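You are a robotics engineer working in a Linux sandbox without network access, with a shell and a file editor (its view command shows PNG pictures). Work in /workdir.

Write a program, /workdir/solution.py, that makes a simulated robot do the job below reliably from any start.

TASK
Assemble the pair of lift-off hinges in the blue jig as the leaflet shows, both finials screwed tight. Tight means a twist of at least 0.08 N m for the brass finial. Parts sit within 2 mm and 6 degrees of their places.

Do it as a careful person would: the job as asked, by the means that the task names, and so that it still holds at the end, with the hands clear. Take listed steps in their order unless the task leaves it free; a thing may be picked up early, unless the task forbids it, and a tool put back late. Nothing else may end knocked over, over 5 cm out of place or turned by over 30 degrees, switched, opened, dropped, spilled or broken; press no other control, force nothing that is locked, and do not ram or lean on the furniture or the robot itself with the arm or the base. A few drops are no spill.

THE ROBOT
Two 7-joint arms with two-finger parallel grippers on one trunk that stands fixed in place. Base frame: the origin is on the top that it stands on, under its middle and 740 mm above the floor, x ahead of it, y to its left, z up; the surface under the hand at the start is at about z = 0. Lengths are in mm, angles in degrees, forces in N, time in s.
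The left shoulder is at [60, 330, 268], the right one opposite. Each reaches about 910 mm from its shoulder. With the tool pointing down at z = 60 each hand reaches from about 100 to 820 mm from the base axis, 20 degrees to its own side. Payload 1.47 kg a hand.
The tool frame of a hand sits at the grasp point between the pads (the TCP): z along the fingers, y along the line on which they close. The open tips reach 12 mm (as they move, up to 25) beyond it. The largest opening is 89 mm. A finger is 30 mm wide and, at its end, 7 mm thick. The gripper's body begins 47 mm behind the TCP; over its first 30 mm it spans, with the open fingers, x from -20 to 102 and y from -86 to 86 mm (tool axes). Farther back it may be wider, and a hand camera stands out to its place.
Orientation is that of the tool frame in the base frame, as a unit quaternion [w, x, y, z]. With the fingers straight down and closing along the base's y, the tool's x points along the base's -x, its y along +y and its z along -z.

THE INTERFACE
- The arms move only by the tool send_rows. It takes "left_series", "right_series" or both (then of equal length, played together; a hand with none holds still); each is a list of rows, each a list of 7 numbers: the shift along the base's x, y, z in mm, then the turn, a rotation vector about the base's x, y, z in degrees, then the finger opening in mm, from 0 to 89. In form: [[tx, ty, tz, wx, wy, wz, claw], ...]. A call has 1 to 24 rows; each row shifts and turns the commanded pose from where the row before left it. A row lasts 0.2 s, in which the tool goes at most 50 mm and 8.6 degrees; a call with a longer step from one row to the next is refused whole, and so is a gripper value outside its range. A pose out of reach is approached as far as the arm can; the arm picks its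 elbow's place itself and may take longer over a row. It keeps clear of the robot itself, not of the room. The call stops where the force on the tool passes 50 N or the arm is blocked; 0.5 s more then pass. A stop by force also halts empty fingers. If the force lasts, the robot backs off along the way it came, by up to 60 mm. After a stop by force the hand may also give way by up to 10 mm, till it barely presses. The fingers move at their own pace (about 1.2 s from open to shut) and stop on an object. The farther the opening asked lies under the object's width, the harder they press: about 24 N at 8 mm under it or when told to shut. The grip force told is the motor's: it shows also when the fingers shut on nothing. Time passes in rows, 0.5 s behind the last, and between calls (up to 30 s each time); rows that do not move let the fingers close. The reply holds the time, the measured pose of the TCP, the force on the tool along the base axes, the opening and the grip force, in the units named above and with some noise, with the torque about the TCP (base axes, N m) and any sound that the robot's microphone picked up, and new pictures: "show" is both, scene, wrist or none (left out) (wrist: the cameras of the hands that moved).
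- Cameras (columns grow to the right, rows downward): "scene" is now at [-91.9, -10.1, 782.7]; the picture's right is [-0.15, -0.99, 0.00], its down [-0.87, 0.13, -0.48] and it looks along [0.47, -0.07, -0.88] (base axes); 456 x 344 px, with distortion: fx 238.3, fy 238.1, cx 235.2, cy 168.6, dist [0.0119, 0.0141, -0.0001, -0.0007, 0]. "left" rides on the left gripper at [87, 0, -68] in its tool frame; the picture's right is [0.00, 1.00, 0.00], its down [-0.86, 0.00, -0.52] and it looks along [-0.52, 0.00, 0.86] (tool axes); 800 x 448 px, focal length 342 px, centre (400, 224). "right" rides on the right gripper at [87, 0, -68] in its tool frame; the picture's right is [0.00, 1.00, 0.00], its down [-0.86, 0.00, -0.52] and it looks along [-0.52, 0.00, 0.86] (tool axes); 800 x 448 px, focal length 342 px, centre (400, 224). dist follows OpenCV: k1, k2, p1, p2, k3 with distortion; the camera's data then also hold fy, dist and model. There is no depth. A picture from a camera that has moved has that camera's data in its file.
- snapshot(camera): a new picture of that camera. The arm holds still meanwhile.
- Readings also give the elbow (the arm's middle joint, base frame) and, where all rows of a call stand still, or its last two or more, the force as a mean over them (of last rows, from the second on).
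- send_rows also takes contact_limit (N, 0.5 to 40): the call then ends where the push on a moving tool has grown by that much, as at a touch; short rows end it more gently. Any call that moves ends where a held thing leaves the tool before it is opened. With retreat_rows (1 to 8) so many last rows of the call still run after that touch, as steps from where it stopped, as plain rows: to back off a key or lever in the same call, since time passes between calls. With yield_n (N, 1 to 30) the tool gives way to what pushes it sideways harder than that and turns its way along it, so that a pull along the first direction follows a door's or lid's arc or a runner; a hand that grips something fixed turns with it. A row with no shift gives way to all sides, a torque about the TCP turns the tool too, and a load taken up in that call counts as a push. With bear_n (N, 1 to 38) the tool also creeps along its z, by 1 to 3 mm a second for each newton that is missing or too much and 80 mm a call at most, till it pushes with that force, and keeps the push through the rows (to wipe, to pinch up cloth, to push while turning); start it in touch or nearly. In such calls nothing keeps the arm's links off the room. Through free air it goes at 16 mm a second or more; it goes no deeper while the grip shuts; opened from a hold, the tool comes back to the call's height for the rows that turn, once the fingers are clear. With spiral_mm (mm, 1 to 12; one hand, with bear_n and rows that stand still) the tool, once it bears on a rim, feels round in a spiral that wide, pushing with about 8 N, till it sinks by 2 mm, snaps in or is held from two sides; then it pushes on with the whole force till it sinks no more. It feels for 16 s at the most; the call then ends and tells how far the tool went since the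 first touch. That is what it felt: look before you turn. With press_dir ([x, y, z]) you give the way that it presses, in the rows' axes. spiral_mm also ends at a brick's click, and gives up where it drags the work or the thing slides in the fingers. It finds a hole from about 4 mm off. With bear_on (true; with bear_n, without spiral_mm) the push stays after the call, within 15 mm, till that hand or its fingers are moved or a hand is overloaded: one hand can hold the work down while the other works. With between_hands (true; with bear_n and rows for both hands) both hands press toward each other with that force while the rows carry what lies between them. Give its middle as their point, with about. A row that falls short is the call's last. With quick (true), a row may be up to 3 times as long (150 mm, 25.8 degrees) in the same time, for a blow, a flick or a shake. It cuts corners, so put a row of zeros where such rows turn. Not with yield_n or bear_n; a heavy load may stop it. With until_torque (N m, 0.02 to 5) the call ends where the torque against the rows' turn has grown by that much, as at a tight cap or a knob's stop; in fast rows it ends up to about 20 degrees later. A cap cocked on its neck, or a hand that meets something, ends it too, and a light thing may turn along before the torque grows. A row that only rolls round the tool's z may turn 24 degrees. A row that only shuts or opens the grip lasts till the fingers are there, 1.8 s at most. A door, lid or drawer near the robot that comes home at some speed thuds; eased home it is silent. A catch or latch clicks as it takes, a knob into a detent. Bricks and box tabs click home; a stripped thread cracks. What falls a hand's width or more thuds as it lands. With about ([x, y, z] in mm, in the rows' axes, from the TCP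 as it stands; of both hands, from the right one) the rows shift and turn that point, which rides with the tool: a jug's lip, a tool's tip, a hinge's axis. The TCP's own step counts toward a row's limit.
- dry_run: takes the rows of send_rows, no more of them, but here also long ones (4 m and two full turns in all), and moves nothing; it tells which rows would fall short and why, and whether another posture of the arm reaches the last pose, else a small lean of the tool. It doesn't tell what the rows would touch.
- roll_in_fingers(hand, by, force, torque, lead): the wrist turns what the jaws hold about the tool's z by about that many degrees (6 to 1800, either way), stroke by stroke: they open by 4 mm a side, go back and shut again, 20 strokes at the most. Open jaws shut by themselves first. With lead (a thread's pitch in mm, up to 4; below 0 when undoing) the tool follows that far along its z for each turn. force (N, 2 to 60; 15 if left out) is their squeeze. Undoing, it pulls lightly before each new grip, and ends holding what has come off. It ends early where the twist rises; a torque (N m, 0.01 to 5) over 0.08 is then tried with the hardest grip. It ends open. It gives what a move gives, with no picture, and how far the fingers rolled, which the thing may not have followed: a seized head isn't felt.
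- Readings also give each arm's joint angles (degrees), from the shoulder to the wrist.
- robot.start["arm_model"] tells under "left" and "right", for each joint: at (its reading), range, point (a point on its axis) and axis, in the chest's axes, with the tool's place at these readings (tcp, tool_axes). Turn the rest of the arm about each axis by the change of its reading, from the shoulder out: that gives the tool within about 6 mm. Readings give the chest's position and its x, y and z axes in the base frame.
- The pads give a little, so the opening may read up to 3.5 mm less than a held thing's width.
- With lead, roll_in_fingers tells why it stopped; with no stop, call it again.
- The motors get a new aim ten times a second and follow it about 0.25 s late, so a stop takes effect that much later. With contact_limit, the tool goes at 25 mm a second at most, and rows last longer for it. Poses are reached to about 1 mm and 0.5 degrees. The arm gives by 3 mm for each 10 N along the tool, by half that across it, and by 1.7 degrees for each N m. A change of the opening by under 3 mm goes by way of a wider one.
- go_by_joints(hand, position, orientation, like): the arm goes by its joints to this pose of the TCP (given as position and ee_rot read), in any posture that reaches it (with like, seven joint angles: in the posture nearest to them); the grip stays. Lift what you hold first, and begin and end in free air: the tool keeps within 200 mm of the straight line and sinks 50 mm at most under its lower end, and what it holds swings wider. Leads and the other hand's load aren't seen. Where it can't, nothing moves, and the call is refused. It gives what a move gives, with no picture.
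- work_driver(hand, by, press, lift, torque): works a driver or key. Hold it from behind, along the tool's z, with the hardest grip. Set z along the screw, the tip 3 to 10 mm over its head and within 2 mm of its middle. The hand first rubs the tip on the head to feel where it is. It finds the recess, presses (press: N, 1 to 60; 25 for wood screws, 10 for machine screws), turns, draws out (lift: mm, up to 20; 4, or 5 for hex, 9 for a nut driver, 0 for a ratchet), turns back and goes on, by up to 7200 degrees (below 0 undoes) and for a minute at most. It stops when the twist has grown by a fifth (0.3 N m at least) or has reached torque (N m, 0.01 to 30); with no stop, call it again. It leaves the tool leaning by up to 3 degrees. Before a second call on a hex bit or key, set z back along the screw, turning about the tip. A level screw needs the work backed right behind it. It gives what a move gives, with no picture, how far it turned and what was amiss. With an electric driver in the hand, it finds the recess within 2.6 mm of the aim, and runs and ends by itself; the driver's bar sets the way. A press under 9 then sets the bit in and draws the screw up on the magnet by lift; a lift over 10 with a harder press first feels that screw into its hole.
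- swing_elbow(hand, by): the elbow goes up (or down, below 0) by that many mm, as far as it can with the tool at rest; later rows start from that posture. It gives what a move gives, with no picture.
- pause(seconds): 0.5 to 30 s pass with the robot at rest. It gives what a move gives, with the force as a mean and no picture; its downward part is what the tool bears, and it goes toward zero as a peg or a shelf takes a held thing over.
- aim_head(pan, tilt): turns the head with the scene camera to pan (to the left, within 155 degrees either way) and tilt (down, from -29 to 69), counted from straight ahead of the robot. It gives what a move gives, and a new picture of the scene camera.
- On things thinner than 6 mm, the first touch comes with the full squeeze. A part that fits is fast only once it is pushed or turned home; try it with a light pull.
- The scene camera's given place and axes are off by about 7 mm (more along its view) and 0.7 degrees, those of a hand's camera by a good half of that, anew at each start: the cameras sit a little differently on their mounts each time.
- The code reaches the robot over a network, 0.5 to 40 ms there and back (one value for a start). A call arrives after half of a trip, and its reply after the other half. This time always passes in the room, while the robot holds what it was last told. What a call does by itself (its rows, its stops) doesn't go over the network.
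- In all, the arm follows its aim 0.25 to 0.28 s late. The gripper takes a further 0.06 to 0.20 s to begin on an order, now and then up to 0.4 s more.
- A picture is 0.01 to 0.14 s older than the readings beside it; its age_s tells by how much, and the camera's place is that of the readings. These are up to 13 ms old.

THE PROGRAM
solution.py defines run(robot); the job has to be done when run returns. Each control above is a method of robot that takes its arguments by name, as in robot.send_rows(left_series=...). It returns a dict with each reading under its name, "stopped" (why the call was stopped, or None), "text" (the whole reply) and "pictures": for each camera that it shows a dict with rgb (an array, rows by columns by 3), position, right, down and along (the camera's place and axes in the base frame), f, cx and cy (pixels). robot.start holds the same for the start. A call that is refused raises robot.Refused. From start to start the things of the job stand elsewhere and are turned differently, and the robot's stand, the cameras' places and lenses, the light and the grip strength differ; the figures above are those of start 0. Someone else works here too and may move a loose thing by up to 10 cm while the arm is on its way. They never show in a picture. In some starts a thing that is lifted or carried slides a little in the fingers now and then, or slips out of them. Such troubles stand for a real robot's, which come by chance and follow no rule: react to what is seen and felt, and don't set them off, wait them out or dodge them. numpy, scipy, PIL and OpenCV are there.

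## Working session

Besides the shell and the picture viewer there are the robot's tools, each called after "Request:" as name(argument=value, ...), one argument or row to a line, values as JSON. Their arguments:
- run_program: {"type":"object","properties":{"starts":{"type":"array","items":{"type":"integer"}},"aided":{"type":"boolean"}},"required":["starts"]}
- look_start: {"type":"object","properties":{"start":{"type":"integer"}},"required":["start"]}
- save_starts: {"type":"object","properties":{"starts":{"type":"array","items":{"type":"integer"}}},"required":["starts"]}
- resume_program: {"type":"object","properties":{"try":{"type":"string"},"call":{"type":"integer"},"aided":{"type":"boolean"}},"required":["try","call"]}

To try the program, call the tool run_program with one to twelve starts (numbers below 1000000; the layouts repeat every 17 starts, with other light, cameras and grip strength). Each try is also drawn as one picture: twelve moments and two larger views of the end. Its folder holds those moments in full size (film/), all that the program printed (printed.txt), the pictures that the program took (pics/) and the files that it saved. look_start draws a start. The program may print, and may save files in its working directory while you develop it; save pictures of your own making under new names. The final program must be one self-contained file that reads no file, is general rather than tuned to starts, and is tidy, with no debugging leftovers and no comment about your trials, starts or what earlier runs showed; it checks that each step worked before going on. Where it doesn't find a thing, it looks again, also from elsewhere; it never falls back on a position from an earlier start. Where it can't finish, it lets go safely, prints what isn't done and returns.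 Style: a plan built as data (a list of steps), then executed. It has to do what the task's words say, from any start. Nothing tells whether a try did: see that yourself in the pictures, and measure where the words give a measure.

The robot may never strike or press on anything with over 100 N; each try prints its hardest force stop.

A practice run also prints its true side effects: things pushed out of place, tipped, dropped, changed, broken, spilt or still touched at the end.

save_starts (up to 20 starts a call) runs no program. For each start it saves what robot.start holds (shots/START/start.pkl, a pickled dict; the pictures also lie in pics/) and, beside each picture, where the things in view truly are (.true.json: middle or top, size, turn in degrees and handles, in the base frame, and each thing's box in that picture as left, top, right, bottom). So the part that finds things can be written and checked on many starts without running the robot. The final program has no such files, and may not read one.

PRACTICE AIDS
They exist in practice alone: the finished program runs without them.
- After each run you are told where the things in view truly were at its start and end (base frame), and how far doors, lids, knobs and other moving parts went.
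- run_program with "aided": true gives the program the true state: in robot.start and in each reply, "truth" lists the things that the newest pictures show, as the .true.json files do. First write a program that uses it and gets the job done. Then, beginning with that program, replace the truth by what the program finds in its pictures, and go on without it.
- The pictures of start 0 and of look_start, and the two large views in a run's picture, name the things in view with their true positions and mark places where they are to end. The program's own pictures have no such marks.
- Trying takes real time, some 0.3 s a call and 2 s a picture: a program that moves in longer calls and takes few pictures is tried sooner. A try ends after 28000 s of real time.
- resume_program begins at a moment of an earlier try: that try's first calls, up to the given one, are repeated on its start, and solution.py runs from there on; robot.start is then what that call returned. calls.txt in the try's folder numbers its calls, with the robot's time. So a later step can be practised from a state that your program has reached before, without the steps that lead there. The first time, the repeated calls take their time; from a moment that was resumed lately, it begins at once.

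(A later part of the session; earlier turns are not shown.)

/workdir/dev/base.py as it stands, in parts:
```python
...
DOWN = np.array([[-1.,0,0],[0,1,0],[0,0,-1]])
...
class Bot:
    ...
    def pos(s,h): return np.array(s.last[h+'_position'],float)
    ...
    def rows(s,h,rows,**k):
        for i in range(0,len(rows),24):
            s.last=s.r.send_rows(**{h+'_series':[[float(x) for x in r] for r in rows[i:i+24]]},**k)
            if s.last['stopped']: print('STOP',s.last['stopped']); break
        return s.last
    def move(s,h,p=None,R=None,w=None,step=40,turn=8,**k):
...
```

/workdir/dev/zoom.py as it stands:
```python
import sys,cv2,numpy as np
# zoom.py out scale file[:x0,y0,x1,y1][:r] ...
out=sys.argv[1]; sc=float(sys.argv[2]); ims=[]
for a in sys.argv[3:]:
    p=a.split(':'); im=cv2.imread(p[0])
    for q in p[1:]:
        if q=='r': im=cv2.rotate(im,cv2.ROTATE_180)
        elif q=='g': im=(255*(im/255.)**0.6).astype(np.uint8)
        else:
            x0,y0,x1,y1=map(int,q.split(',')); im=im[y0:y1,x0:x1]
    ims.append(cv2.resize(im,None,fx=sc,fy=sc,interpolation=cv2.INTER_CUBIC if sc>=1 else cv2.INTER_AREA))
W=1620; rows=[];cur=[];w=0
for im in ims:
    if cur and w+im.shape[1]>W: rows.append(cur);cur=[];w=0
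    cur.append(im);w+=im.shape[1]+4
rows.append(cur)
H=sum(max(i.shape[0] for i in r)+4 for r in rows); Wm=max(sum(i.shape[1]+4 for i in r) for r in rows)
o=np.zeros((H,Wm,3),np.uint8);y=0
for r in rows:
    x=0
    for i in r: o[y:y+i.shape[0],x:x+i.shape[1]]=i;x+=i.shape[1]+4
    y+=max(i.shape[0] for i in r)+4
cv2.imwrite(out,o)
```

Request:
run_program(
  starts=[0],
)

```text
start 0: the program ran to its end; ended at 72 s after 85 calls; force stops 0; side effects: none; picture: runs/006_start0/film.png
truly, at the start (base frame, mm): frame leaf middle [350.0, 169.0, 58.0], turned 90.0 degrees; steel pivot pin middle [245.0, 125.0, 46.0], turned -90.0 degrees; door leaf middle [271.0, 269.0, 7.0], turned 69.0 degrees; frame leaf middle [350.0, -309.0, 58.0], turned -90.0 degrees; steel pivot pin middle [245.0, -265.0, 46.0], turned -90.0 degrees; door leaf middle [373.0, -471.0, 5.0], turned -67.0 degrees; brass finial middle [408.0, 295.0, 13.0], turned -129.0 degrees; brass finial middle [446.0, -269.0, 13.0], turned 63.0 degrees; leaflet middle [590.0, -154.0, 133.0], turned -95.0 degrees
truly, at the end (base frame, mm): frame leaf middle [350.0, 169.0, 58.0], turned 90.0 degrees; steel pivot pin middle [245.0, 125.0, 46.0], turned -90.0 degrees; door leaf middle [271.0, 269.0, 7.0], turned 69.0 degrees; frame leaf middle [350.0, -309.0, 58.0], turned -90.0 degrees; steel pivot pin middle [245.0, -265.0, 46.0], turned -90.0 degrees; door leaf middle [373.0, -471.0, 5.0], turned -67.0 degrees; brass finial middle [408.0, 295.0, 13.0], turned -129.0 degrees; brass finial middle [446.0, -269.0, 13.0], turned 63.0 degrees; leaflet middle [590.0, -154.0, 133.0], turned -95.0 degrees; grooved roller middle [310.0, 460.0, 9.0], turned -90.0 degrees; black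 bridge plate middle [400.0, 520.0, 21.0], turned -90.0 degrees; grooved roller middle [242.0, 495.0, 9.0], turned -90.0 degrees; grooved roller middle [310.0, 530.0, 9.0], turned -90.0 degrees; grooved roller middle [242.0, 565.0, 9.0], turned -90.0 degrees; grooved roller middle [310.0, 600.0, 9.0], turned -90.0 degrees
-70.  131.4] at [424.1 -69.  132.6] rot err [-0.4  0.1 -0. ] F [0.0, 0.3, 0.2] w 88.9 t 21.6
[66.4, 36.8, -49.6, 96.4, 35.6, 96.4, -173.8]
right to [ 371.9 -111.9  181.3] at [ 372.  -111.4  179.2] rot err [ 0.2 -0.3  0.2] F [-0.3, -0.5, 0.4] w 88.9 t 24.2
[90.4, -18.7, -62.2, 135.2, 3.1, 59.5, -106.3]
right to [ 330.  -129.4  221.3] at [ 328.9 -129.7  222.3] rot err [0.  0.4 0.3] F [-0.1, -0.4, -0.3] w 88.9 t 26.9
[60.7, -40.4, -31.3, 153.0, -4.3, 51.3, -53.9]
right to [ 288.1 -111.9  181.3] at [ 289.9 -112.7  180.8] rot err [ 0.1 -0.   0.1] F [0.3, -0.6, -0.1] w 88.9 t 29.6
[45.9, -44.2, -3.4, 168.2, -2.8, 36.1, 0.0]
right to [295.4 -70.  159.6] at [293.7 -69.4 161.2] rot err [0.2 0.4 0.5] F [-0.1, -0.1, 0.2] w 88.9 t 32.3
[32.3, -24.2, 20.0, 153.1, -0.2, 43.4, 51.5]
right to [259.1 -70.  145.7] at [260.3 -71.6 144.9] rot err [-0.1  0.1  0.1] F [0.1, 0.6, -0.1] w 88.9 t 34.1
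[32.1, -34.3, 33.8, 164.6, -6.7, 33.1, 68.2]
right to [ 330.  -129.4  221.3] at [ 328.7 -129.1  222.3] rot err [ 0.   0.1 -0.1] F [0.3, -0.3, -0.9] w 88.9 t 38.0
[65.8, -42.3, -35.8, 152.8, -9.0, 51.8, -49.9]
right to [ 330. -330.  250.] at [ 332.3 -330.1  250.8] rot err [-0.1  0.1 -0.1] F [0.7, -0.1, 0.0] w 88.9 t 40.9
right to [ 379.2 -330.   151.3] at [ 378.  -330.4  151.1] rot err [-0.1 -0.1  0. ] F [-0.5, 0.4, 0.4] w 88.9 t 42.8
[88.8, -51.3, -76.9, 133.0, -40.0, 88.2, -141.5]
right to [ 329.  -330.   163.4] at [ 329.2 -329.3  161.4] rot err [0.2 0.1 0.3] F [-0.1, 0.6, -1.4] w 88.9 t 44.9
[63.3, -65.7, -55.3, 156.1, -49.5, 80.7, -136.2]
right to [ 320.  -389.4  201.3] at [ 319.2 -389.4  201.8] rot err [ 0.2  0.3 -0.4] F [0.1, 0.2, 0.4] w 88.9 t 48.8
[38.1, -62.0, -55.0, 150.6, -27.4, 76.5, -80.2]
right to [ 320.  -322.1  210.4] at [ 319.3 -322.9  210.4] rot err [0.3 0.  0.2] F [0.5, 0.6, 0.3] w 88.9 t 50.8
[42.3, -52.6, -33.8, 154.4, -27.2, 74.7, -62.0]
right to [ 273.6 -338.2  156. ] at [ 272.8 -337.1  155.8] rot err [ 0.2 -0.2 -0. ] F [-0.3, -0.2, -0.8] w 88.9 t 54.5
[8.9, -78.8, -18.9, 180.6, -18.8, 63.3, -1.0]
right to [ 320.  -389.4  201.3] at [ 320.5 -390.7  200.4] rot err [-0.2 -0.2 -0. ] F [0.1, 0.2, -0.2] w 88.9 t 58.2
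[40.1, -63.6, -56.5, 150.0, -29.2, 77.4, -78.2]
right to [ 330. -330.  300.] at [ 329.6 -328.6  300.4] rot err [ 0.2 -0.2 -0.3] F [-0.6, -0.2, -0.3] w 88.9 t 61.0
right to [ 440. -130.  260.] at [ 441.6 -130.9  258.3] rot err [-0.2 -0.2  0.5] F [-0.1, 0.4, -0.1] w 88.9 t 63.0
89 88.9 0.1
70 69.9 0.2
50 49.8 0.1
30 30.0 0.0
16 15.9 0.2
8 8.2 0.0
0 0.0 19.5
```

```bash
cd /workdir; head -32 runs/006_start0/printed.txt | cut -c1-900; P=runs/006_start0/pics; F=($(ls $P/*.png | tail -n +4)); echo ${F[@]}; python3 dev/zoom.py /tmp/a.png 0.5 $(for i in $(seq 0 21); do echo ${F[$i]}:g; done)
```

```text
left to [350. 330. 330.] at [350.5 329.6 329.1] rot err [0.1 0.1 0. ] F [0.8, -0.3, 0.0] w 89.1 t 1.9
right to [ 330. -150.  200.] at [ 330.1 -147.9  199.4] rot err [0.2 0.1 0.1] F [0.7, 0.1, -0.5] w 88.9 t 3.4
zero [ 330.1 -148.3  199.5]
zero [ 330.2 -148.3  199.6]
zero [ 330.1 -148.3  199.6]
right to [ 330. -150.  200.] at [ 330.  -149.8  200.6] rot err [0. 0. 0.] F [0.2, 0.7, -0.1] w 88.9 t 6.3
right to [ 330. -150.  200.] at [ 330.9 -151.2  200.3] rot err [0. 0. 0.] F [-0.2, -0.3, 0.4] w 88.9 t 7.0
right to [ 330. -150.  200.] at [ 329.3 -149.9  200.3] rot err [0. 0. 0.] F [-0.2, 0.5, 0.9] w 88.9 t 7.8
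right to [ 330. -150.  200.] at [ 330.2 -151.1  199.2] rot err [0. 0. 0.] F [0.4, 1.2, -0.4] w 88.9 t 8.5
+.3 [ 330.2 -149.8  198.9]
+.3 [ 330.3 -149.9  199. ]
+.3 [ 330.3 -149.9  198.9]
+.3 [ 331.3 -150.   200.1]
+.3 [ 331.3 -150.   200. ]
-.3 [ 331.3 -150.   200. ]
-.3 [ 330.3 -150.   200.1]
-.3 [ 330.3 -149.9  198.8]
-.3 [ 330.2 -150.9  200. ]
-.3 [ 329.1 -150.9  199.8]
{'stopped': None, 'text': 'right hand would fall short: row 2, 3, 4 (row 2: joint 2, 7 at its end (1 is at the shoulder); short by 1.0 mm and 82.0 degrees; another posture of the arm reaches the last pose)', 'right hand would fall short': 'row 2, 3, 4 (row 2: joint 2, 7 at its end (1 is at the shoulder); short by 1.0 mm and 82.0 degrees; another posture of the arm reaches the last pose)', 'pictures': {}}
{'stopped': None, 'text': 'every row is in reach', 'every row is in reach': '', 'pictures': {}}
{'stopped': None, 'text': "right hand would fall short: row 1 (row 1: the arm would meet the robot's body; short by 75.0 mm and 0.0 degrees; no clear posture reaches the last pose from here; it does with the tool turned by [21.0, 21.0, 0.0] degrees about the base axes)", 'right hand would fall short': "row 1 (row 1: the arm would meet the robot's body; short by 75.0 mm and 0.0 degrees; no clear posture reaches the last pose from here; it does with the tool turned by [21.0, 21.0, 0.0] degrees about the base axes)", 'pictures': {}}
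{'stopped': None, 'text': 'right hand would fall short: row 1 (row 1: the arm would meet the other arm; short by 79.0 mm and 0.0 degrees; no clear posture reaches the last pose from here; it does with the tool turned by [30.0, 0.0, 0.0] degrees about the base axes)', 'right hand would fall short': 'row 1 (row 1: the arm would meet the other arm; short by 79.0 mm and 0.0 degrees; no clear posture reaches the last pose from here; it does with the tool turned by [30.0, 0.0, 0.0] degrees about the base axes)', 'pictures': {}}
right to [389.2 -70.  151.3] at [389.4 -70.3 149.6] rot err [ 0.2 -0.  -0. ] F [0.4, 0.3, 0.6] w 88.9 t 16.9
[92.1, 18.6, -64.0, 117.5, 26.3, 75.1, -164.8]
right to [339.  -70.  163.4] at [339.3 -70.4 164.1] rot err [-0.5 -0.2  0. ] F [-0.4, -0.8, 0.2] w 88.9 t 19.1
[99.9, -20.9, -54.8, 140.1, -21.0, 54.3, -120.4]
right to [422.5 -70.  131.4] at [424.1 -69.  132.6] rot err [-0.4  0.1 -0. ] F [0.0, 0.3, 0.2] w 88.9 t 21.6
[66.4, 36.8, -49.6, 96.4, 35.6, 96.4, -173.8]
right to [ 371.9 -111.9  181.3] at [ 372.  -111.4  179.2] rot err [ 0.2 -0.3  0.2] F [-0.3, -0.5, 0.4] w 88.9 t 24.2
[90.4, -18.7, -62.2, 135.2, 3.1, 59.5, -106.3]
right to [ 330.  -129.4  221.3] at [ 328.9 -129.7  222.3] rot err [0.  0.4 0.3] F [-0.1, -0.4, -0.3] w 88.9 t 26.9
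runs/006_start0/pics/029_right.png runs/006_start0/pics/032_right.png runs/006_start0/pics/036_right.png runs/006_start0/pics/039_right.png runs/006_start0/pics/043_right.png runs/006_start0/pics/046_right.png runs/006_start0/pics/050_right.png runs/006_start0/pics/053_right.png runs/006_start0/pics/057_right.png runs/006_start0/pics/062_right.png runs/006_start0/pics/065_right.png runs/006_start0/pics/069_right.png runs/006_start0/pics/072_right.png runs/006_start0/pics/076_right.png runs/006_start0/pics/079_right.png runs/006_start0/pics/084_right.png runs/006_start0/pics/086_right.png runs/006_start0/pics/089_right.png runs/006_start0/pics/091_right.png runs/006_start0/pics/093_right.png runs/006_start0/pics/095_right.png runs/006_start0/pics/098_right.png
```

View /tmp/a.png

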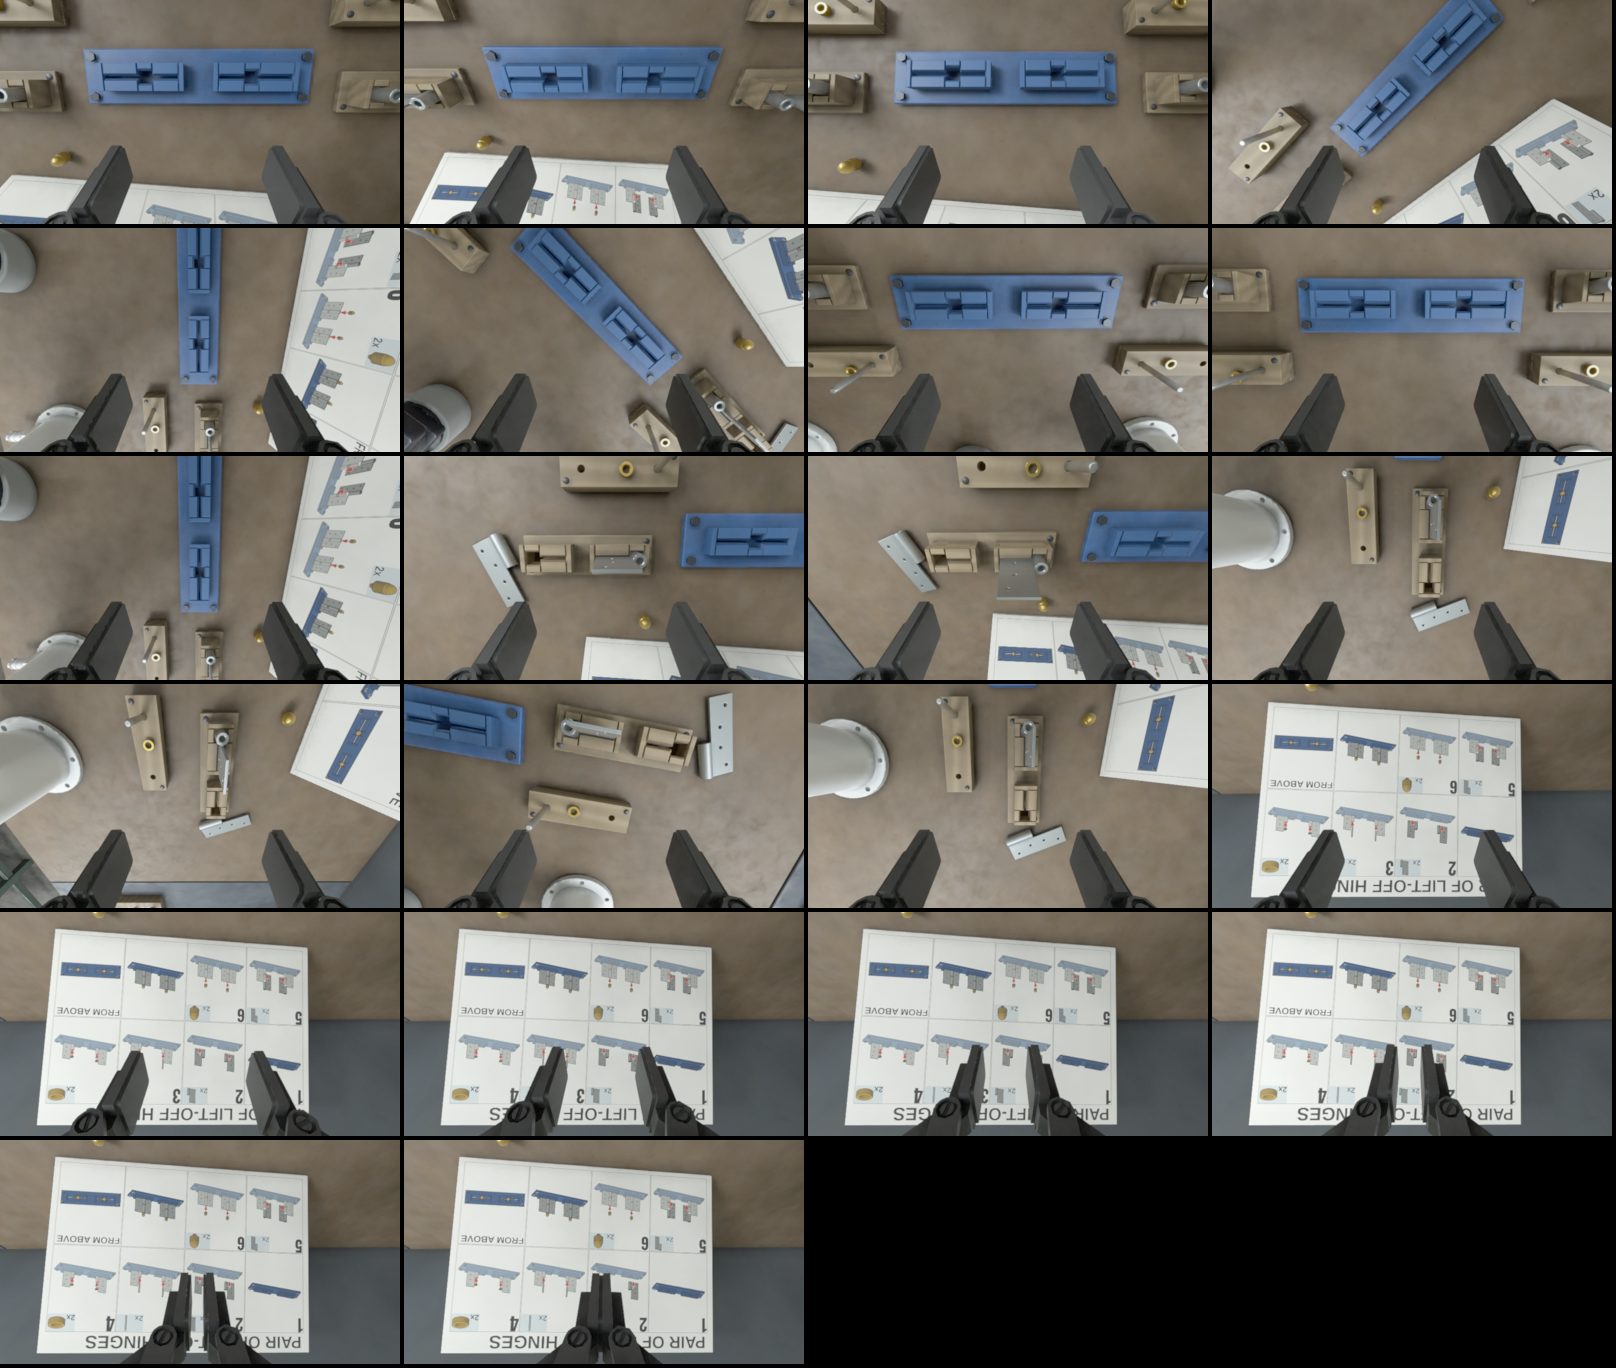

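```bash
cd /workdir && cat > dev/e4.py <<'EOF'
def run(robot):
    b=Bot(robot)
    b.move('left',[350,330,330],DOWN)
    tgt=[330,-150,200]
    b.move('right',tgt,DOWN)
    def pr(t): print(t,b.pos('right'),b.last['right_ee_rot'],b.last['right_joint angles'])
    for i in range(24):
        b.rows('right',[[0.2,0,0,0,0,0,89]]); pr('x+.2')
    for i in range(12):
        b.rows('right',[[-0.2,0,0,0,0,0,89]]); pr('x-.2')
    for i in range(12):
        b.rows('right',[[0,0.2,0,0,0,0,89]]); pr('y+.2')
    for i in range(10):
        b.rows('right',[[0,0,0,0.1,0,0,89]]); pr('rx+.1')
    for i in range(6):
        b.rows('right',[[0,0,-10,0,0,0,89]]); pr('z-10')
    for i in range(6):
        b.rows('right',[[0,0,2,0,0,0,89]]*5+[[0]*6+[89]]*2); pr('z+10')
    for i in range(6):
        b.rows('right',[[0,0,-2,0,0,0,89]]*5,contact_limit=5); pr('z-10 cl')
    for i in range(6):
        b.rows('right',[[0.2,0,0,0,0,0,89]],contact_limit=5); pr('x+.2 cl')
    print(b.last['text'])
EOF
cat dev/base.py dev/e4.py > solution.py
```

```text
(no output)
```

Request:
run_program(
  starts=[0],
)

```text
start 0: the program ran to its end; ended at 75 s after 84 calls; force stops 0; side effects: none; picture: runs/007_start0/film.png
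truly, at the start (base frame, mm): frame leaf middle [350.0, 169.0, 58.0], turned 90.0 degrees; steel pivot pin middle [245.0, 125.0, 46.0], turned -90.0 degrees; door leaf middle [271.0, 269.0, 7.0], turned 69.0 degrees; frame leaf middle [350.0, -309.0, 58.0], turned -90.0 degrees; steel pivot pin middle [245.0, -265.0, 46.0], turned -90.0 degrees; door leaf middle [373.0, -471.0, 5.0], turned -67.0 degrees; brass finial middle [408.0, 295.0, 13.0], turned -129.0 degrees; brass finial middle [446.0, -269.0, 13.0], turned 63.0 degrees; leaflet middle [590.0, -154.0, 133.0], turned -95.0 degrees
truly, at the end (base frame, mm): frame leaf middle [350.0, 169.0, 58.0], turned 90.0 degrees; steel pivot pin middle [245.0, 125.0, 46.0], turned -90.0 degrees; door leaf middle [271.0, 269.0, 7.0], turned 69.0 degrees; frame leaf middle [350.0, -309.0, 58.0], turned -90.0 degrees; steel pivot pin middle [245.0, -265.0, 46.0], turned -90.0 degrees; brass bearing ring middle [247.0, -303.0, 27.0], turned -104.0 degrees; door leaf middle [373.0, -471.0, 5.0], turned -67.0 degrees; brass finial middle [408.0, 295.0, 13.0], turned -129.0 degrees; brass finial middle [446.0, -269.0, 13.0], turned 63.0 degrees; leaflet middle [590.0, -154.0, 133.0], turned -95.0 degrees; grooved roller middle [310.0, 460.0, 9.0], turned -90.0 degrees; black bridge plate middle [400.0, 520.0, 21.0], turned -90.0 degrees; grooved roller middle [242.0, 495.0, 9.0], turned -90.0 degrees; grooved roller middle [310.0, 530.0, 9.0], turned -90.0 degrees; grooved roller middle [242.0, 565.0, 9.0], turned -90.0 degrees; grooved roller middle [310.0, 600.0, 9.0], turned -90.0 degrees
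1, -32.1, -44.2, 150.6, -25.9, 55.7, -125.4]
z+10 [ 332.4 -147.5  170.8] [0.002, 0.0, 1.0, 0.009] [78.8, -33.2, -43.2, 149.5, -25.5, 57.9, -125.4]
z+10 [ 331.9 -147.5  179.8] [0.002, 0.0, 1.0, 0.009] [78.5, -34.2, -42.2, 148.6, -25.2, 59.8, -125.3]
z+10 [ 332.  -147.7  189.8] [0.002, 0.0, 1.0, 0.009] [78.4, -35.0, -41.3, 147.5, -24.7, 61.7, -125.3]
z+10 [ 332.8 -147.3  200.6] [0.002, 0.001, 1.0, 0.009] [78.3, -35.6, -40.4, 146.2, -24.2, 63.7, -125.4]
z-10 cl [ 332.8 -147.   190.3] [0.002, 0.0, 1.0, 0.008] [79.3, -35.1, -42.0, 147.2, -25.2, 62.0, -124.9]
z-10 cl [ 331.4 -146.9  180.6] [0.002, 0.0, 1.0, 0.008] [79.2, -34.5, -42.7, 148.5, -25.5, 60.1, -124.9]
z-10 cl [ 332.3 -147.4  169.9] [0.002, 0.0, 1.0, 0.009] [79.3, -33.3, -43.7, 149.5, -25.8, 57.9, -125.1]
z-10 cl [ 332.3 -148.   160.4] [0.002, 0.001, 1.0, 0.008] [79.3, -32.4, -44.5, 150.5, -26.2, 56.0, -125.2]
z-10 cl [ 331.8 -147.   150.6] [0.002, 0.0, 1.0, 0.009] [79.6, -31.1, -45.4, 151.4, -26.3, 53.8, -125.3]
z-10 cl [ 332.1 -147.6  140.5] [0.002, 0.0, 1.0, 0.008] [79.8, -29.7, -46.4, 152.3, -26.4, 51.5, -125.6]
x+.2 cl [ 332.2 -147.5  140.8] [0.002, 0.0, 1.0, 0.009] [79.8, -29.8, -46.4, 152.3, -26.4, 51.5, -125.6]
x+.2 cl [ 332.2 -147.5  140.8] [0.002, 0.0, 1.0, 0.009] [79.8, -29.8, -46.4, 152.3, -26.4, 51.5, -125.6]
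x+.2 cl [ 333.2 -147.4  140.6] [0.002, 0.0, 1.0, 0.009] [79.9, -29.6, -46.5, 152.2, -26.4, 51.5, -125.7]
x+.2 cl [ 333.2 -147.4  140.6] [0.002, 0.0, 1.0, 0.009] [79.9, -29.6, -46.5, 152.2, -26.4, 51.5, -125.7]
x+.2 cl [ 333.1 -147.4  140.6] [0.002, 0.0, 1.0, 0.009] [79.9, -29.6, -46.5, 152.2, -26.4, 51.5, -125.7]
x+.2 cl [ 333.1 -147.4  140.6] [0.002, 0.0, 1.0, 0.009] [79.9, -29.6, -46.5, 152.2, -26.4, 51.5, -125.7]
time: 75.3
left_position: [351.3, 328.8, 329.8]
left_ee_rot: [0.0, 0.0, 1.0, 0.0]
left_wrist_force: [0.4, 0.7, -0.2]
left_ft_torque: [0.01, 0.0, -0.01]
left_width: 89.1
left_finger_force: 0.0
left_joint angles: [30.3, -40.1, -20.6, 132.1, -13.1, 86.3, -164.9]
left_elbow: [-58.3, 420.8, 522.1]
right_position: [333.1, -147.4, 140.6]
right_ee_rot: [0.002, 0.0, 1.0, 0.009]
right_wrist_force: [0.7, 0.3, 0.2]
right_ft_torque: [0.01, -0.01, -0.01]
right_width: 88.9
right_finger_force: 0.0
right_joint angles: [79.9, -29.6, -46.5, 152.2, -26.4, 51.5, -125.7]
right_elbow: [78.2, -450.0, 541.4]
right joints allow a turn about the tool's z of: [360.0, -80.0]
chest position: [-0.2, 0.0, 268.0]
chest axes: [[1.0, 0.0, 0.0], [0.0, 1.0, 0.0], [0.0, 0.0, 1.0]]
head pan, tilt: [-8.5, 61.5]
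```

```bash
cd /workdir; cat $(ls -d runs/* | tail -1)/printed.txt | cut -c1-110 | head -100
```

```text
left to [350. 330. 330.] at [351.4 328.7 330. ] rot err [0. 0. 0.] F [0.8, -0.3, 0.1] w 89.1 t 2.5
right to [ 330. -150.  200.] at [ 331.  -148.5  199.2] rot err [0.1 0.1 0.1] F [0.2, -0.5, 1.2] w 88.9 t 4.0
x+.2 [ 330.3 -148.7  199. ] [0.0, 0.0, 1.0, 0.0] [79.4, -35.7, -40.9, 146.1, -25.1, 64.6, -124.4]
x+.2 [ 331.3 -148.7  198.9] [0.0, 0.0, 1.0, 0.0] [79.4, -35.6, -41.1, 146.0, -25.1, 64.6, -124.5]
x+.2 [ 331.  -149.5  199.6] [0.0, 0.001, 1.0, 0.0] [79.3, -35.8, -40.9, 146.1, -25.1, 64.8, -124.5]
x+.2 [ 331.1 -148.5  200.7] [0.0, 0.0, 1.0, 0.0] [79.4, -35.7, -40.9, 145.9, -25.0, 64.9, -124.5]
x+.2 [ 330.9 -149.6  200.4] [0.0, 0.0, 1.0, 0.0] [79.3, -35.9, -40.8, 146.0, -25.1, 64.9, -124.5]
x+.2 [ 330.9 -149.5  200.5] [0.0, 0.0, 1.0, 0.0] [79.3, -35.9, -40.8, 146.0, -25.1, 64.9, -124.5]
x+.2 [ 331.9 -149.6  200.5] [0.0, 0.0, 1.0, 0.0] [79.3, -35.7, -41.0, 145.8, -25.1, 64.9, -124.7]
x+.2 [ 331.9 -149.6  200.4] [0.0, 0.0, 1.0, 0.0] [79.3, -35.7, -41.0, 145.9, -25.1, 64.9, -124.6]
x+.2 [ 331.9 -149.6  200.4] [0.0, 0.0, 1.0, 0.0] [79.3, -35.7, -41.0, 145.9, -25.1, 64.9, -124.6]
x+.2 [ 331.9 -149.6  200.4] [0.0, 0.0, 1.0, 0.0] [79.3, -35.7, -41.0, 145.9, -25.1, 64.9, -124.6]
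x+.2 [ 333.  -149.8  200.5] [0.0, 0.0, 1.0, 0.0] [79.3, -35.6, -41.1, 145.7, -25.1, 64.8, -124.8]
x+.2 [ 333.  -149.8  200.5] [0.0, 0.0, 1.0, 0.0] [79.3, -35.6, -41.1, 145.7, -25.1, 64.8, -124.8]
x+.2 [ 333.  -149.8  200.5] [0.0, 0.0, 1.0, 0.0] [79.3, -35.6, -41.1, 145.7, -25.1, 64.8, -124.8]
x+.2 [ 333.  -149.8  200.5] [0.0, 0.0, 1.0, 0.0] [79.3, -35.6, -41.1, 145.7, -25.1, 64.8, -124.8]
x+.2 [ 333.  -149.8  200.5] [0.0, 0.0, 1.0, 0.0] [79.3, -35.6, -41.1, 145.7, -25.1, 64.8, -124.8]
x+.2 [ 333.  -149.8  200.5] [0.0, 0.0, 1.0, 0.0] [79.3, -35.6, -41.1, 145.7, -25.1, 64.8, -124.8]
x+.2 [ 333.  -149.8  200.5] [0.0, 0.0, 1.0, 0.0] [79.3, -35.6, -41.1, 145.7, -25.1, 64.8, -124.8]
x+.2 [ 333.  -149.8  200.5] [0.0, 0.0, 1.0, 0.0] [79.3, -35.6, -41.1, 145.7, -25.1, 64.8, -124.8]
x+.2 [ 333.9 -149.7  200.5] [0.0, 0.0, 1.0, 0.0] [79.3, -35.4, -41.3, 145.6, -25.0, 64.8, -124.9]
x+.2 [ 333.9 -149.8  200.5] [0.0, 0.0, 1.0, 0.0] [79.3, -35.4, -41.3, 145.6, -25.1, 64.8, -124.9]
x+.2 [ 333.9 -149.8  200.5] [0.0, 0.0, 1.0, 0.0] [79.3, -35.4, -41.3, 145.6, -25.1, 64.8, -124.9]
x+.2 [ 333.9 -149.8  200.5] [0.0, 0.0, 1.0, 0.0] [79.3, -35.4, -41.3, 145.6, -25.1, 64.8, -124.9]
x+.2 [ 334.9 -150.1  200.1] [0.0, 0.0, 1.0, 0.0] [79.4, -35.3, -41.4, 145.5, -25.0, 64.7, -125.1]
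x+.2 [ 334.9 -150.1  200.1] [0.0, 0.0, 1.0, 0.0] [79.4, -35.3, -41.4, 145.5, -25.1, 64.7, -125.1]
x-.2 [ 334.9 -150.1  200.1] [0.0, 0.0, 1.0, 0.0] [79.4, -35.3, -41.4, 145.5, -25.1, 64.7, -125.1]
x-.2 [ 334.9 -150.1  200.1] [0.0, 0.0, 1.0, 0.0] [79.4, -35.3, -41.4, 145.5, -25.0, 64.7, -125.1]
x-.2 [ 333.8 -150.1  199.4] [0.0, 0.0, 1.0, 0.0] [79.3, -35.4, -41.3, 145.7, -25.1, 64.6, -124.9]
x-.2 [ 333.8 -150.1  199.4] [0.0, 0.0, 1.0, 0.0] [79.3, -35.4, -41.3, 145.7, -25.1, 64.6, -124.9]
x-.2 [ 333.8 -150.1  199.4] [0.0, 0.0, 1.0, 0.0] [79.3, -35.4, -41.3, 145.7, -25.1, 64.6, -124.9]
x-.2 [ 332.8 -150.   200.3] [0.0, 0.0, 1.0, 0.0] [79.3, -35.6, -41.1, 145.8, -25.0, 64.8, -124.8]
x-.2 [ 332.8 -149.9  200.3] [0.0, 0.0, 1.0, 0.0] [79.3, -35.6, -41.1, 145.7, -25.0, 64.8, -124.8]
x-.2 [ 332.8 -149.9  200.3] [0.0, 0.0, 1.0, 0.0] [79.3, -35.6, -41.1, 145.7, -25.0, 64.8, -124.8]
x-.2 [ 332.8 -149.9  200.3] [0.0, 0.0, 1.0, 0.0] [79.3, -35.6, -41.1, 145.7, -25.0, 64.8, -124.8]
x-.2 [ 332.8 -149.9  200.3] [0.0, 0.0, 1.0, 0.0] [79.3, -35.6, -41.1, 145.7, -25.0, 64.8, -124.8]
x-.2 [ 331.8 -149.7  200.2] [0.0, 0.0, 1.0, 0.0] [79.2, -35.7, -41.0, 145.9, -25.0, 64.8, -124.7]
x-.2 [ 331.8 -149.7  200.2] [0.0, 0.0, 1.0, 0.0] [79.2, -35.7, -41.0, 145.9, -25.0, 64.8, -124.7]
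y+.2 [ 331.8 -149.7  200.2] [0.0, 0.0, 1.0, 0.0] [79.2, -35.7, -41.0, 145.9, -25.0, 64.8, -124.7]
y+.2 [ 331.8 -149.7  200.2] [0.0, 0.0, 1.0, 0.0] [79.2, -35.7, -41.0, 145.9, -25.0, 64.8, -124.7]
y+.2 [ 332.  -148.6  200. ] [0.0, 0.0, 1.0, 0.0] [79.4, -35.5, -41.0, 145.8, -24.9, 64.7, -124.6]
y+.2 [ 332.  -148.7  200. ] [0.0, 0.0, 1.0, 0.0] [79.4, -35.5, -41.0, 145.8, -24.9, 64.7, -124.6]
y+.2 [ 332.  -148.7  200. ] [0.0, 0.0, 1.0, 0.0] [79.4, -35.5, -41.0, 145.8, -24.9, 64.7, -124.6]
y+.2 [ 332.  -148.7  200. ] [0.0, 0.0, 1.0, 0.0] [79.4, -35.5, -41.0, 145.8, -24.9, 64.7, -124.6]
y+.2 [ 332.  -148.7  200. ] [0.0, 0.0, 1.0, 0.0] [79.4, -35.5, -41.0, 145.8, -24.9, 64.7, -124.6]
y+.2 [ 332.  -148.7  200. ] [0.0, 0.0, 1.0, 0.0] [79.4, -35.5, -41.0, 145.8, -24.9, 64.7, -124.6]
y+.2 [ 332.  -148.7  200. ] [0.0, 0.0, 1.0, 0.0] [79.4, -35.5, -41.0, 145.8, -24.9, 64.7, -124.6]
y+.2 [ 332.3 -147.7  200.4] [0.0, 0.0, 1.0, 0.0] [79.5, -35.3, -41.0, 145.7, -24.8, 64.6, -124.6]
y+.2 [ 332.3 -147.7  200.4] [0.0, 0.0, 1.0, 0.0] [79.5, -35.3, -41.0, 145.7, -24.8, 64.6, -124.6]
y+.2 [ 332.3 -147.7  200.4] [0.0, 0.0, 1.0, 0.0] [79.5, -35.3, -41.0, 145.7, -24.8, 64.6, -124.6]
rx+.1 [ 332.3 -147.7  200.4] [0.0, 0.0, 1.0, 0.0] [79.5, -35.3, -41.0, 145.7, -24.8, 64.6, -124.6]
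rx+.1 [ 332.3 -147.7  200.4] [0.0, 0.0, 1.0, 0.0] [79.5, -35.3, -41.0, 145.7, -24.8, 64.6, -124.6]
rx+.1 [ 332.3 -147.7  200.4] [0.0, 0.0, 1.0, 0.0] [79.5, -35.3, -41.0, 145.7, -24.8, 64.6, -124.6]
rx+.1 [ 332.5 -147.8  200.4] [0.001, 0.001, 1.0, 0.004] [79.3, -35.7, -41.1, 146.0, -24.9, 64.3, -124.7]
rx+.1 [ 332.4 -147.8  200.4] [0.001, 0.0, 1.0, 0.004] [79.3, -35.7, -41.1, 146.0, -24.9, 64.3, -124.7]
rx+.1 [ 332.4 -147.7  200.4] [0.001, 0.0, 1.0, 0.004] [79.3, -35.7, -41.1, 146.0, -24.9, 64.3, -124.7]
rx+.1 [ 332.4 -147.7  200.4] [0.001, 0.0, 1.0, 0.004] [79.3, -35.7, -41.1, 146.0, -24.9, 64.3, -124.7]
rx+.1 [ 332.4 -147.7  200.4] [0.001, 0.0, 1.0, 0.004] [79.3, -35.7, -41.1, 146.0, -24.9, 64.3, -124.7]
rx+.1 [ 332.4 -147.9  200.3] [0.002, 0.0, 1.0, 0.009] [79.1, -36.1, -41.2, 146.3, -25.0, 64.0, -124.8]
rx+.1 [ 332.4 -147.8  200.4] [0.002, 0.0, 1.0, 0.009] [79.1, -36.2, -41.2, 146.3, -25.0, 63.9, -124.8]
z-10 [ 331.8 -147.8  189.6] [0.002, 0.0, 1.0, 0.008] [79.1, -35.3, -41.9, 147.5, -25.3, 62.0, -124.9]
z-10 [ 331.9 -147.7  179.9] [0.001, 0.001, 1.0, 0.008] [79.2, -34.4, -42.8, 148.5, -25.6, 60.0, -125.0]
z-10 [ 332.2 -147.4  169.9] [0.001, 0.0, 1.0, 0.009] [79.3, -33.4, -43.7, 149.5, -25.9, 57.9, -125.1]
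z-10 [ 332.9 -147.6  159.8] [0.001, 0.0, 1.0, 0.008] [79.5, -32.1, -44.7, 150.4, -26.1, 55.8, -125.4]
z-10 [ 333.1 -147.5  150. ] [0.001, 0.0, 1.0, 0.008] [79.7, -30.9, -45.6, 151.3, -26.3, 53.6, -125.5]
z-10 [ 332.6 -147.4  139.6] [0.001, 0.0, 1.0, 0.008] [79.9, -29.5, -46.6, 152.3, -26.4, 51.4, -125.7]
z+10 [ 332.5 -146.9  149.6] [0.002, 0.0, 1.0, 0.009] [79.5, -30.8, -45.4, 151.5, -26.2, 53.5, -125.5]
z+10 [ 331.9 -147.5  159.9] [0.002, 0.0, 1.0, 0.009] [79.1, -32.1, -44.2, 150.6, -25.9, 55.7, -125.4]
z+10 [ 332.4 -147.5  170.8] [0.002, 0.0, 1.0, 0.009] [78.8, -33.2, -43.2, 149.5, -25.5, 57.9, -125.4]
z+10 [ 331.9 -147.5  179.8] [0.002, 0.0, 1.0, 0.009] [78.5, -34.2, -42.2, 148.6, -25.2, 59.8, -125.3]
z+10 [ 332.  -147.7  189.8] [0.002, 0.0, 1.0, 0.009] [78.4, -35.0, -41.3, 147.5, -24.7, 61.7, -125.3]
z+10 [ 332.8 -147.3  200.6] [0.002, 0.001, 1.0, 0.009] [78.3, -35.6, -40.4, 146.2, -24.2, 63.7, -125.4]
z-10 cl [ 332.8 -147.   190.3] [0.002, 0.0, 1.0, 0.008] [79.3, -35.1, -42.0, 147.2, -25.2, 62.0, -124.9]
z-10 cl [ 331.4 -146.9  180.6] [0.002, 0.0, 1.0, 0.008] [79.2, -34.5, -42.7, 148.5, -25.5, 60.1, -124.9]
z-10 cl [ 332.3 -147.4  169.9] [0.002, 0.0, 1.0, 0.009] [79.3, -33.3, -43.7, 149.5, -25.8, 57.9, -125.1]
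z-10 cl [ 332.3 -148.   160.4] [0.002, 0.001, 1.0, 0.008] [79.3, -32.4, -44.5, 150.5, -26.2, 56.0, -125.2]
z-10 cl [ 331.8 -147.   150.6] [0.002, 0.0, 1.0, 0.009] [79.6, -31.1, -45.4, 151.4, -26.3, 53.8, -125.3]
z-10 cl [ 332.1 -147.6  140.5] [0.002, 0.0, 1.0, 0.008] [79.8, -29.7, -46.4, 152.3, -26.4, 51.5, -125.6]
x+.2 cl [ 332.2 -147.5  140.8] [0.002, 0.0, 1.0, 0.009] [79.8, -29.8, -46.4, 152.3, -26.4, 51.5, -125.6]
x+.2 cl [ 332.2 -147.5  140.8] [0.002, 0.0, 1.0, 0.009] [79.8, -29.8, -46.4, 152.3, -26.4, 51.5, -125.6]
x+.2 cl [ 333.2 -147.4  140.6] [0.002, 0.0, 1.0, 0.009] [79.9, -29.6, -46.5, 152.2, -26.4, 51.5, -125.7]
x+.2 cl [ 333.2 -147.4  140.6] [0.002, 0.0, 1.0, 0.009] [79.9, -29.6, -46.5, 152.2, -26.4, 51.5, -125.7]
x+.2 cl [ 333.1 -147.4  140.6] [0.002, 0.0, 1.0, 0.009] [79.9, -29.6, -46.5, 152.2, -26.4, 51.5, -125.7]
x+.2 cl [ 333.1 -147.4  140.6] [0.002, 0.0, 1.0, 0.009] [79.9, -29.6, -46.5, 152.2, -26.4, 51.5, -125.7]
time: 75.3
left_position: [351.3, 328.8, 329.8]
left_ee_rot: [0.0, 0.0, 1.0, 0.0]
left_wrist_force: [0.4, 0.7, -0.2]
left_ft_torque: [0.01, 0.0, -0.01]
left_width: 89.1
left_finger_force: 0.0
left_joint angles: [30.3, -40.1, -20.6, 132.1, -13.1, 86.3, -164.9]
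left_elbow: [-58.3, 420.8, 522.1]
right_position: [333.1, -147.4, 140.6]
right_ee_rot: [0.002, 0.0, 1.0, 0.009]
right_wrist_force: [0.7, 0.3, 0.2]
right_ft_torque: [0.01, -0.01, -0.01]
right_width: 88.9
right_finger_force: 0.0
right_joint angles: [79.9, -29.6, -46.5, 152.2, -26.4, 51.5, -125.7]
```

```bash
cd /workdir; python3 dev/zoom.py /tmp/a.png 4 runs/003_start0/pics/008_right.png:40,55,420,240:g runs/004_start0/pics/013_right.png:460,0,800,180:g; python3 dev/zoom.py /tmp/b.png 4 runs/004_start0/pics/009_right.png:150,50,500,250:g runs/006_start0/pics/089_right.png:200,250,600,448:g
```

```text
(no output)
```

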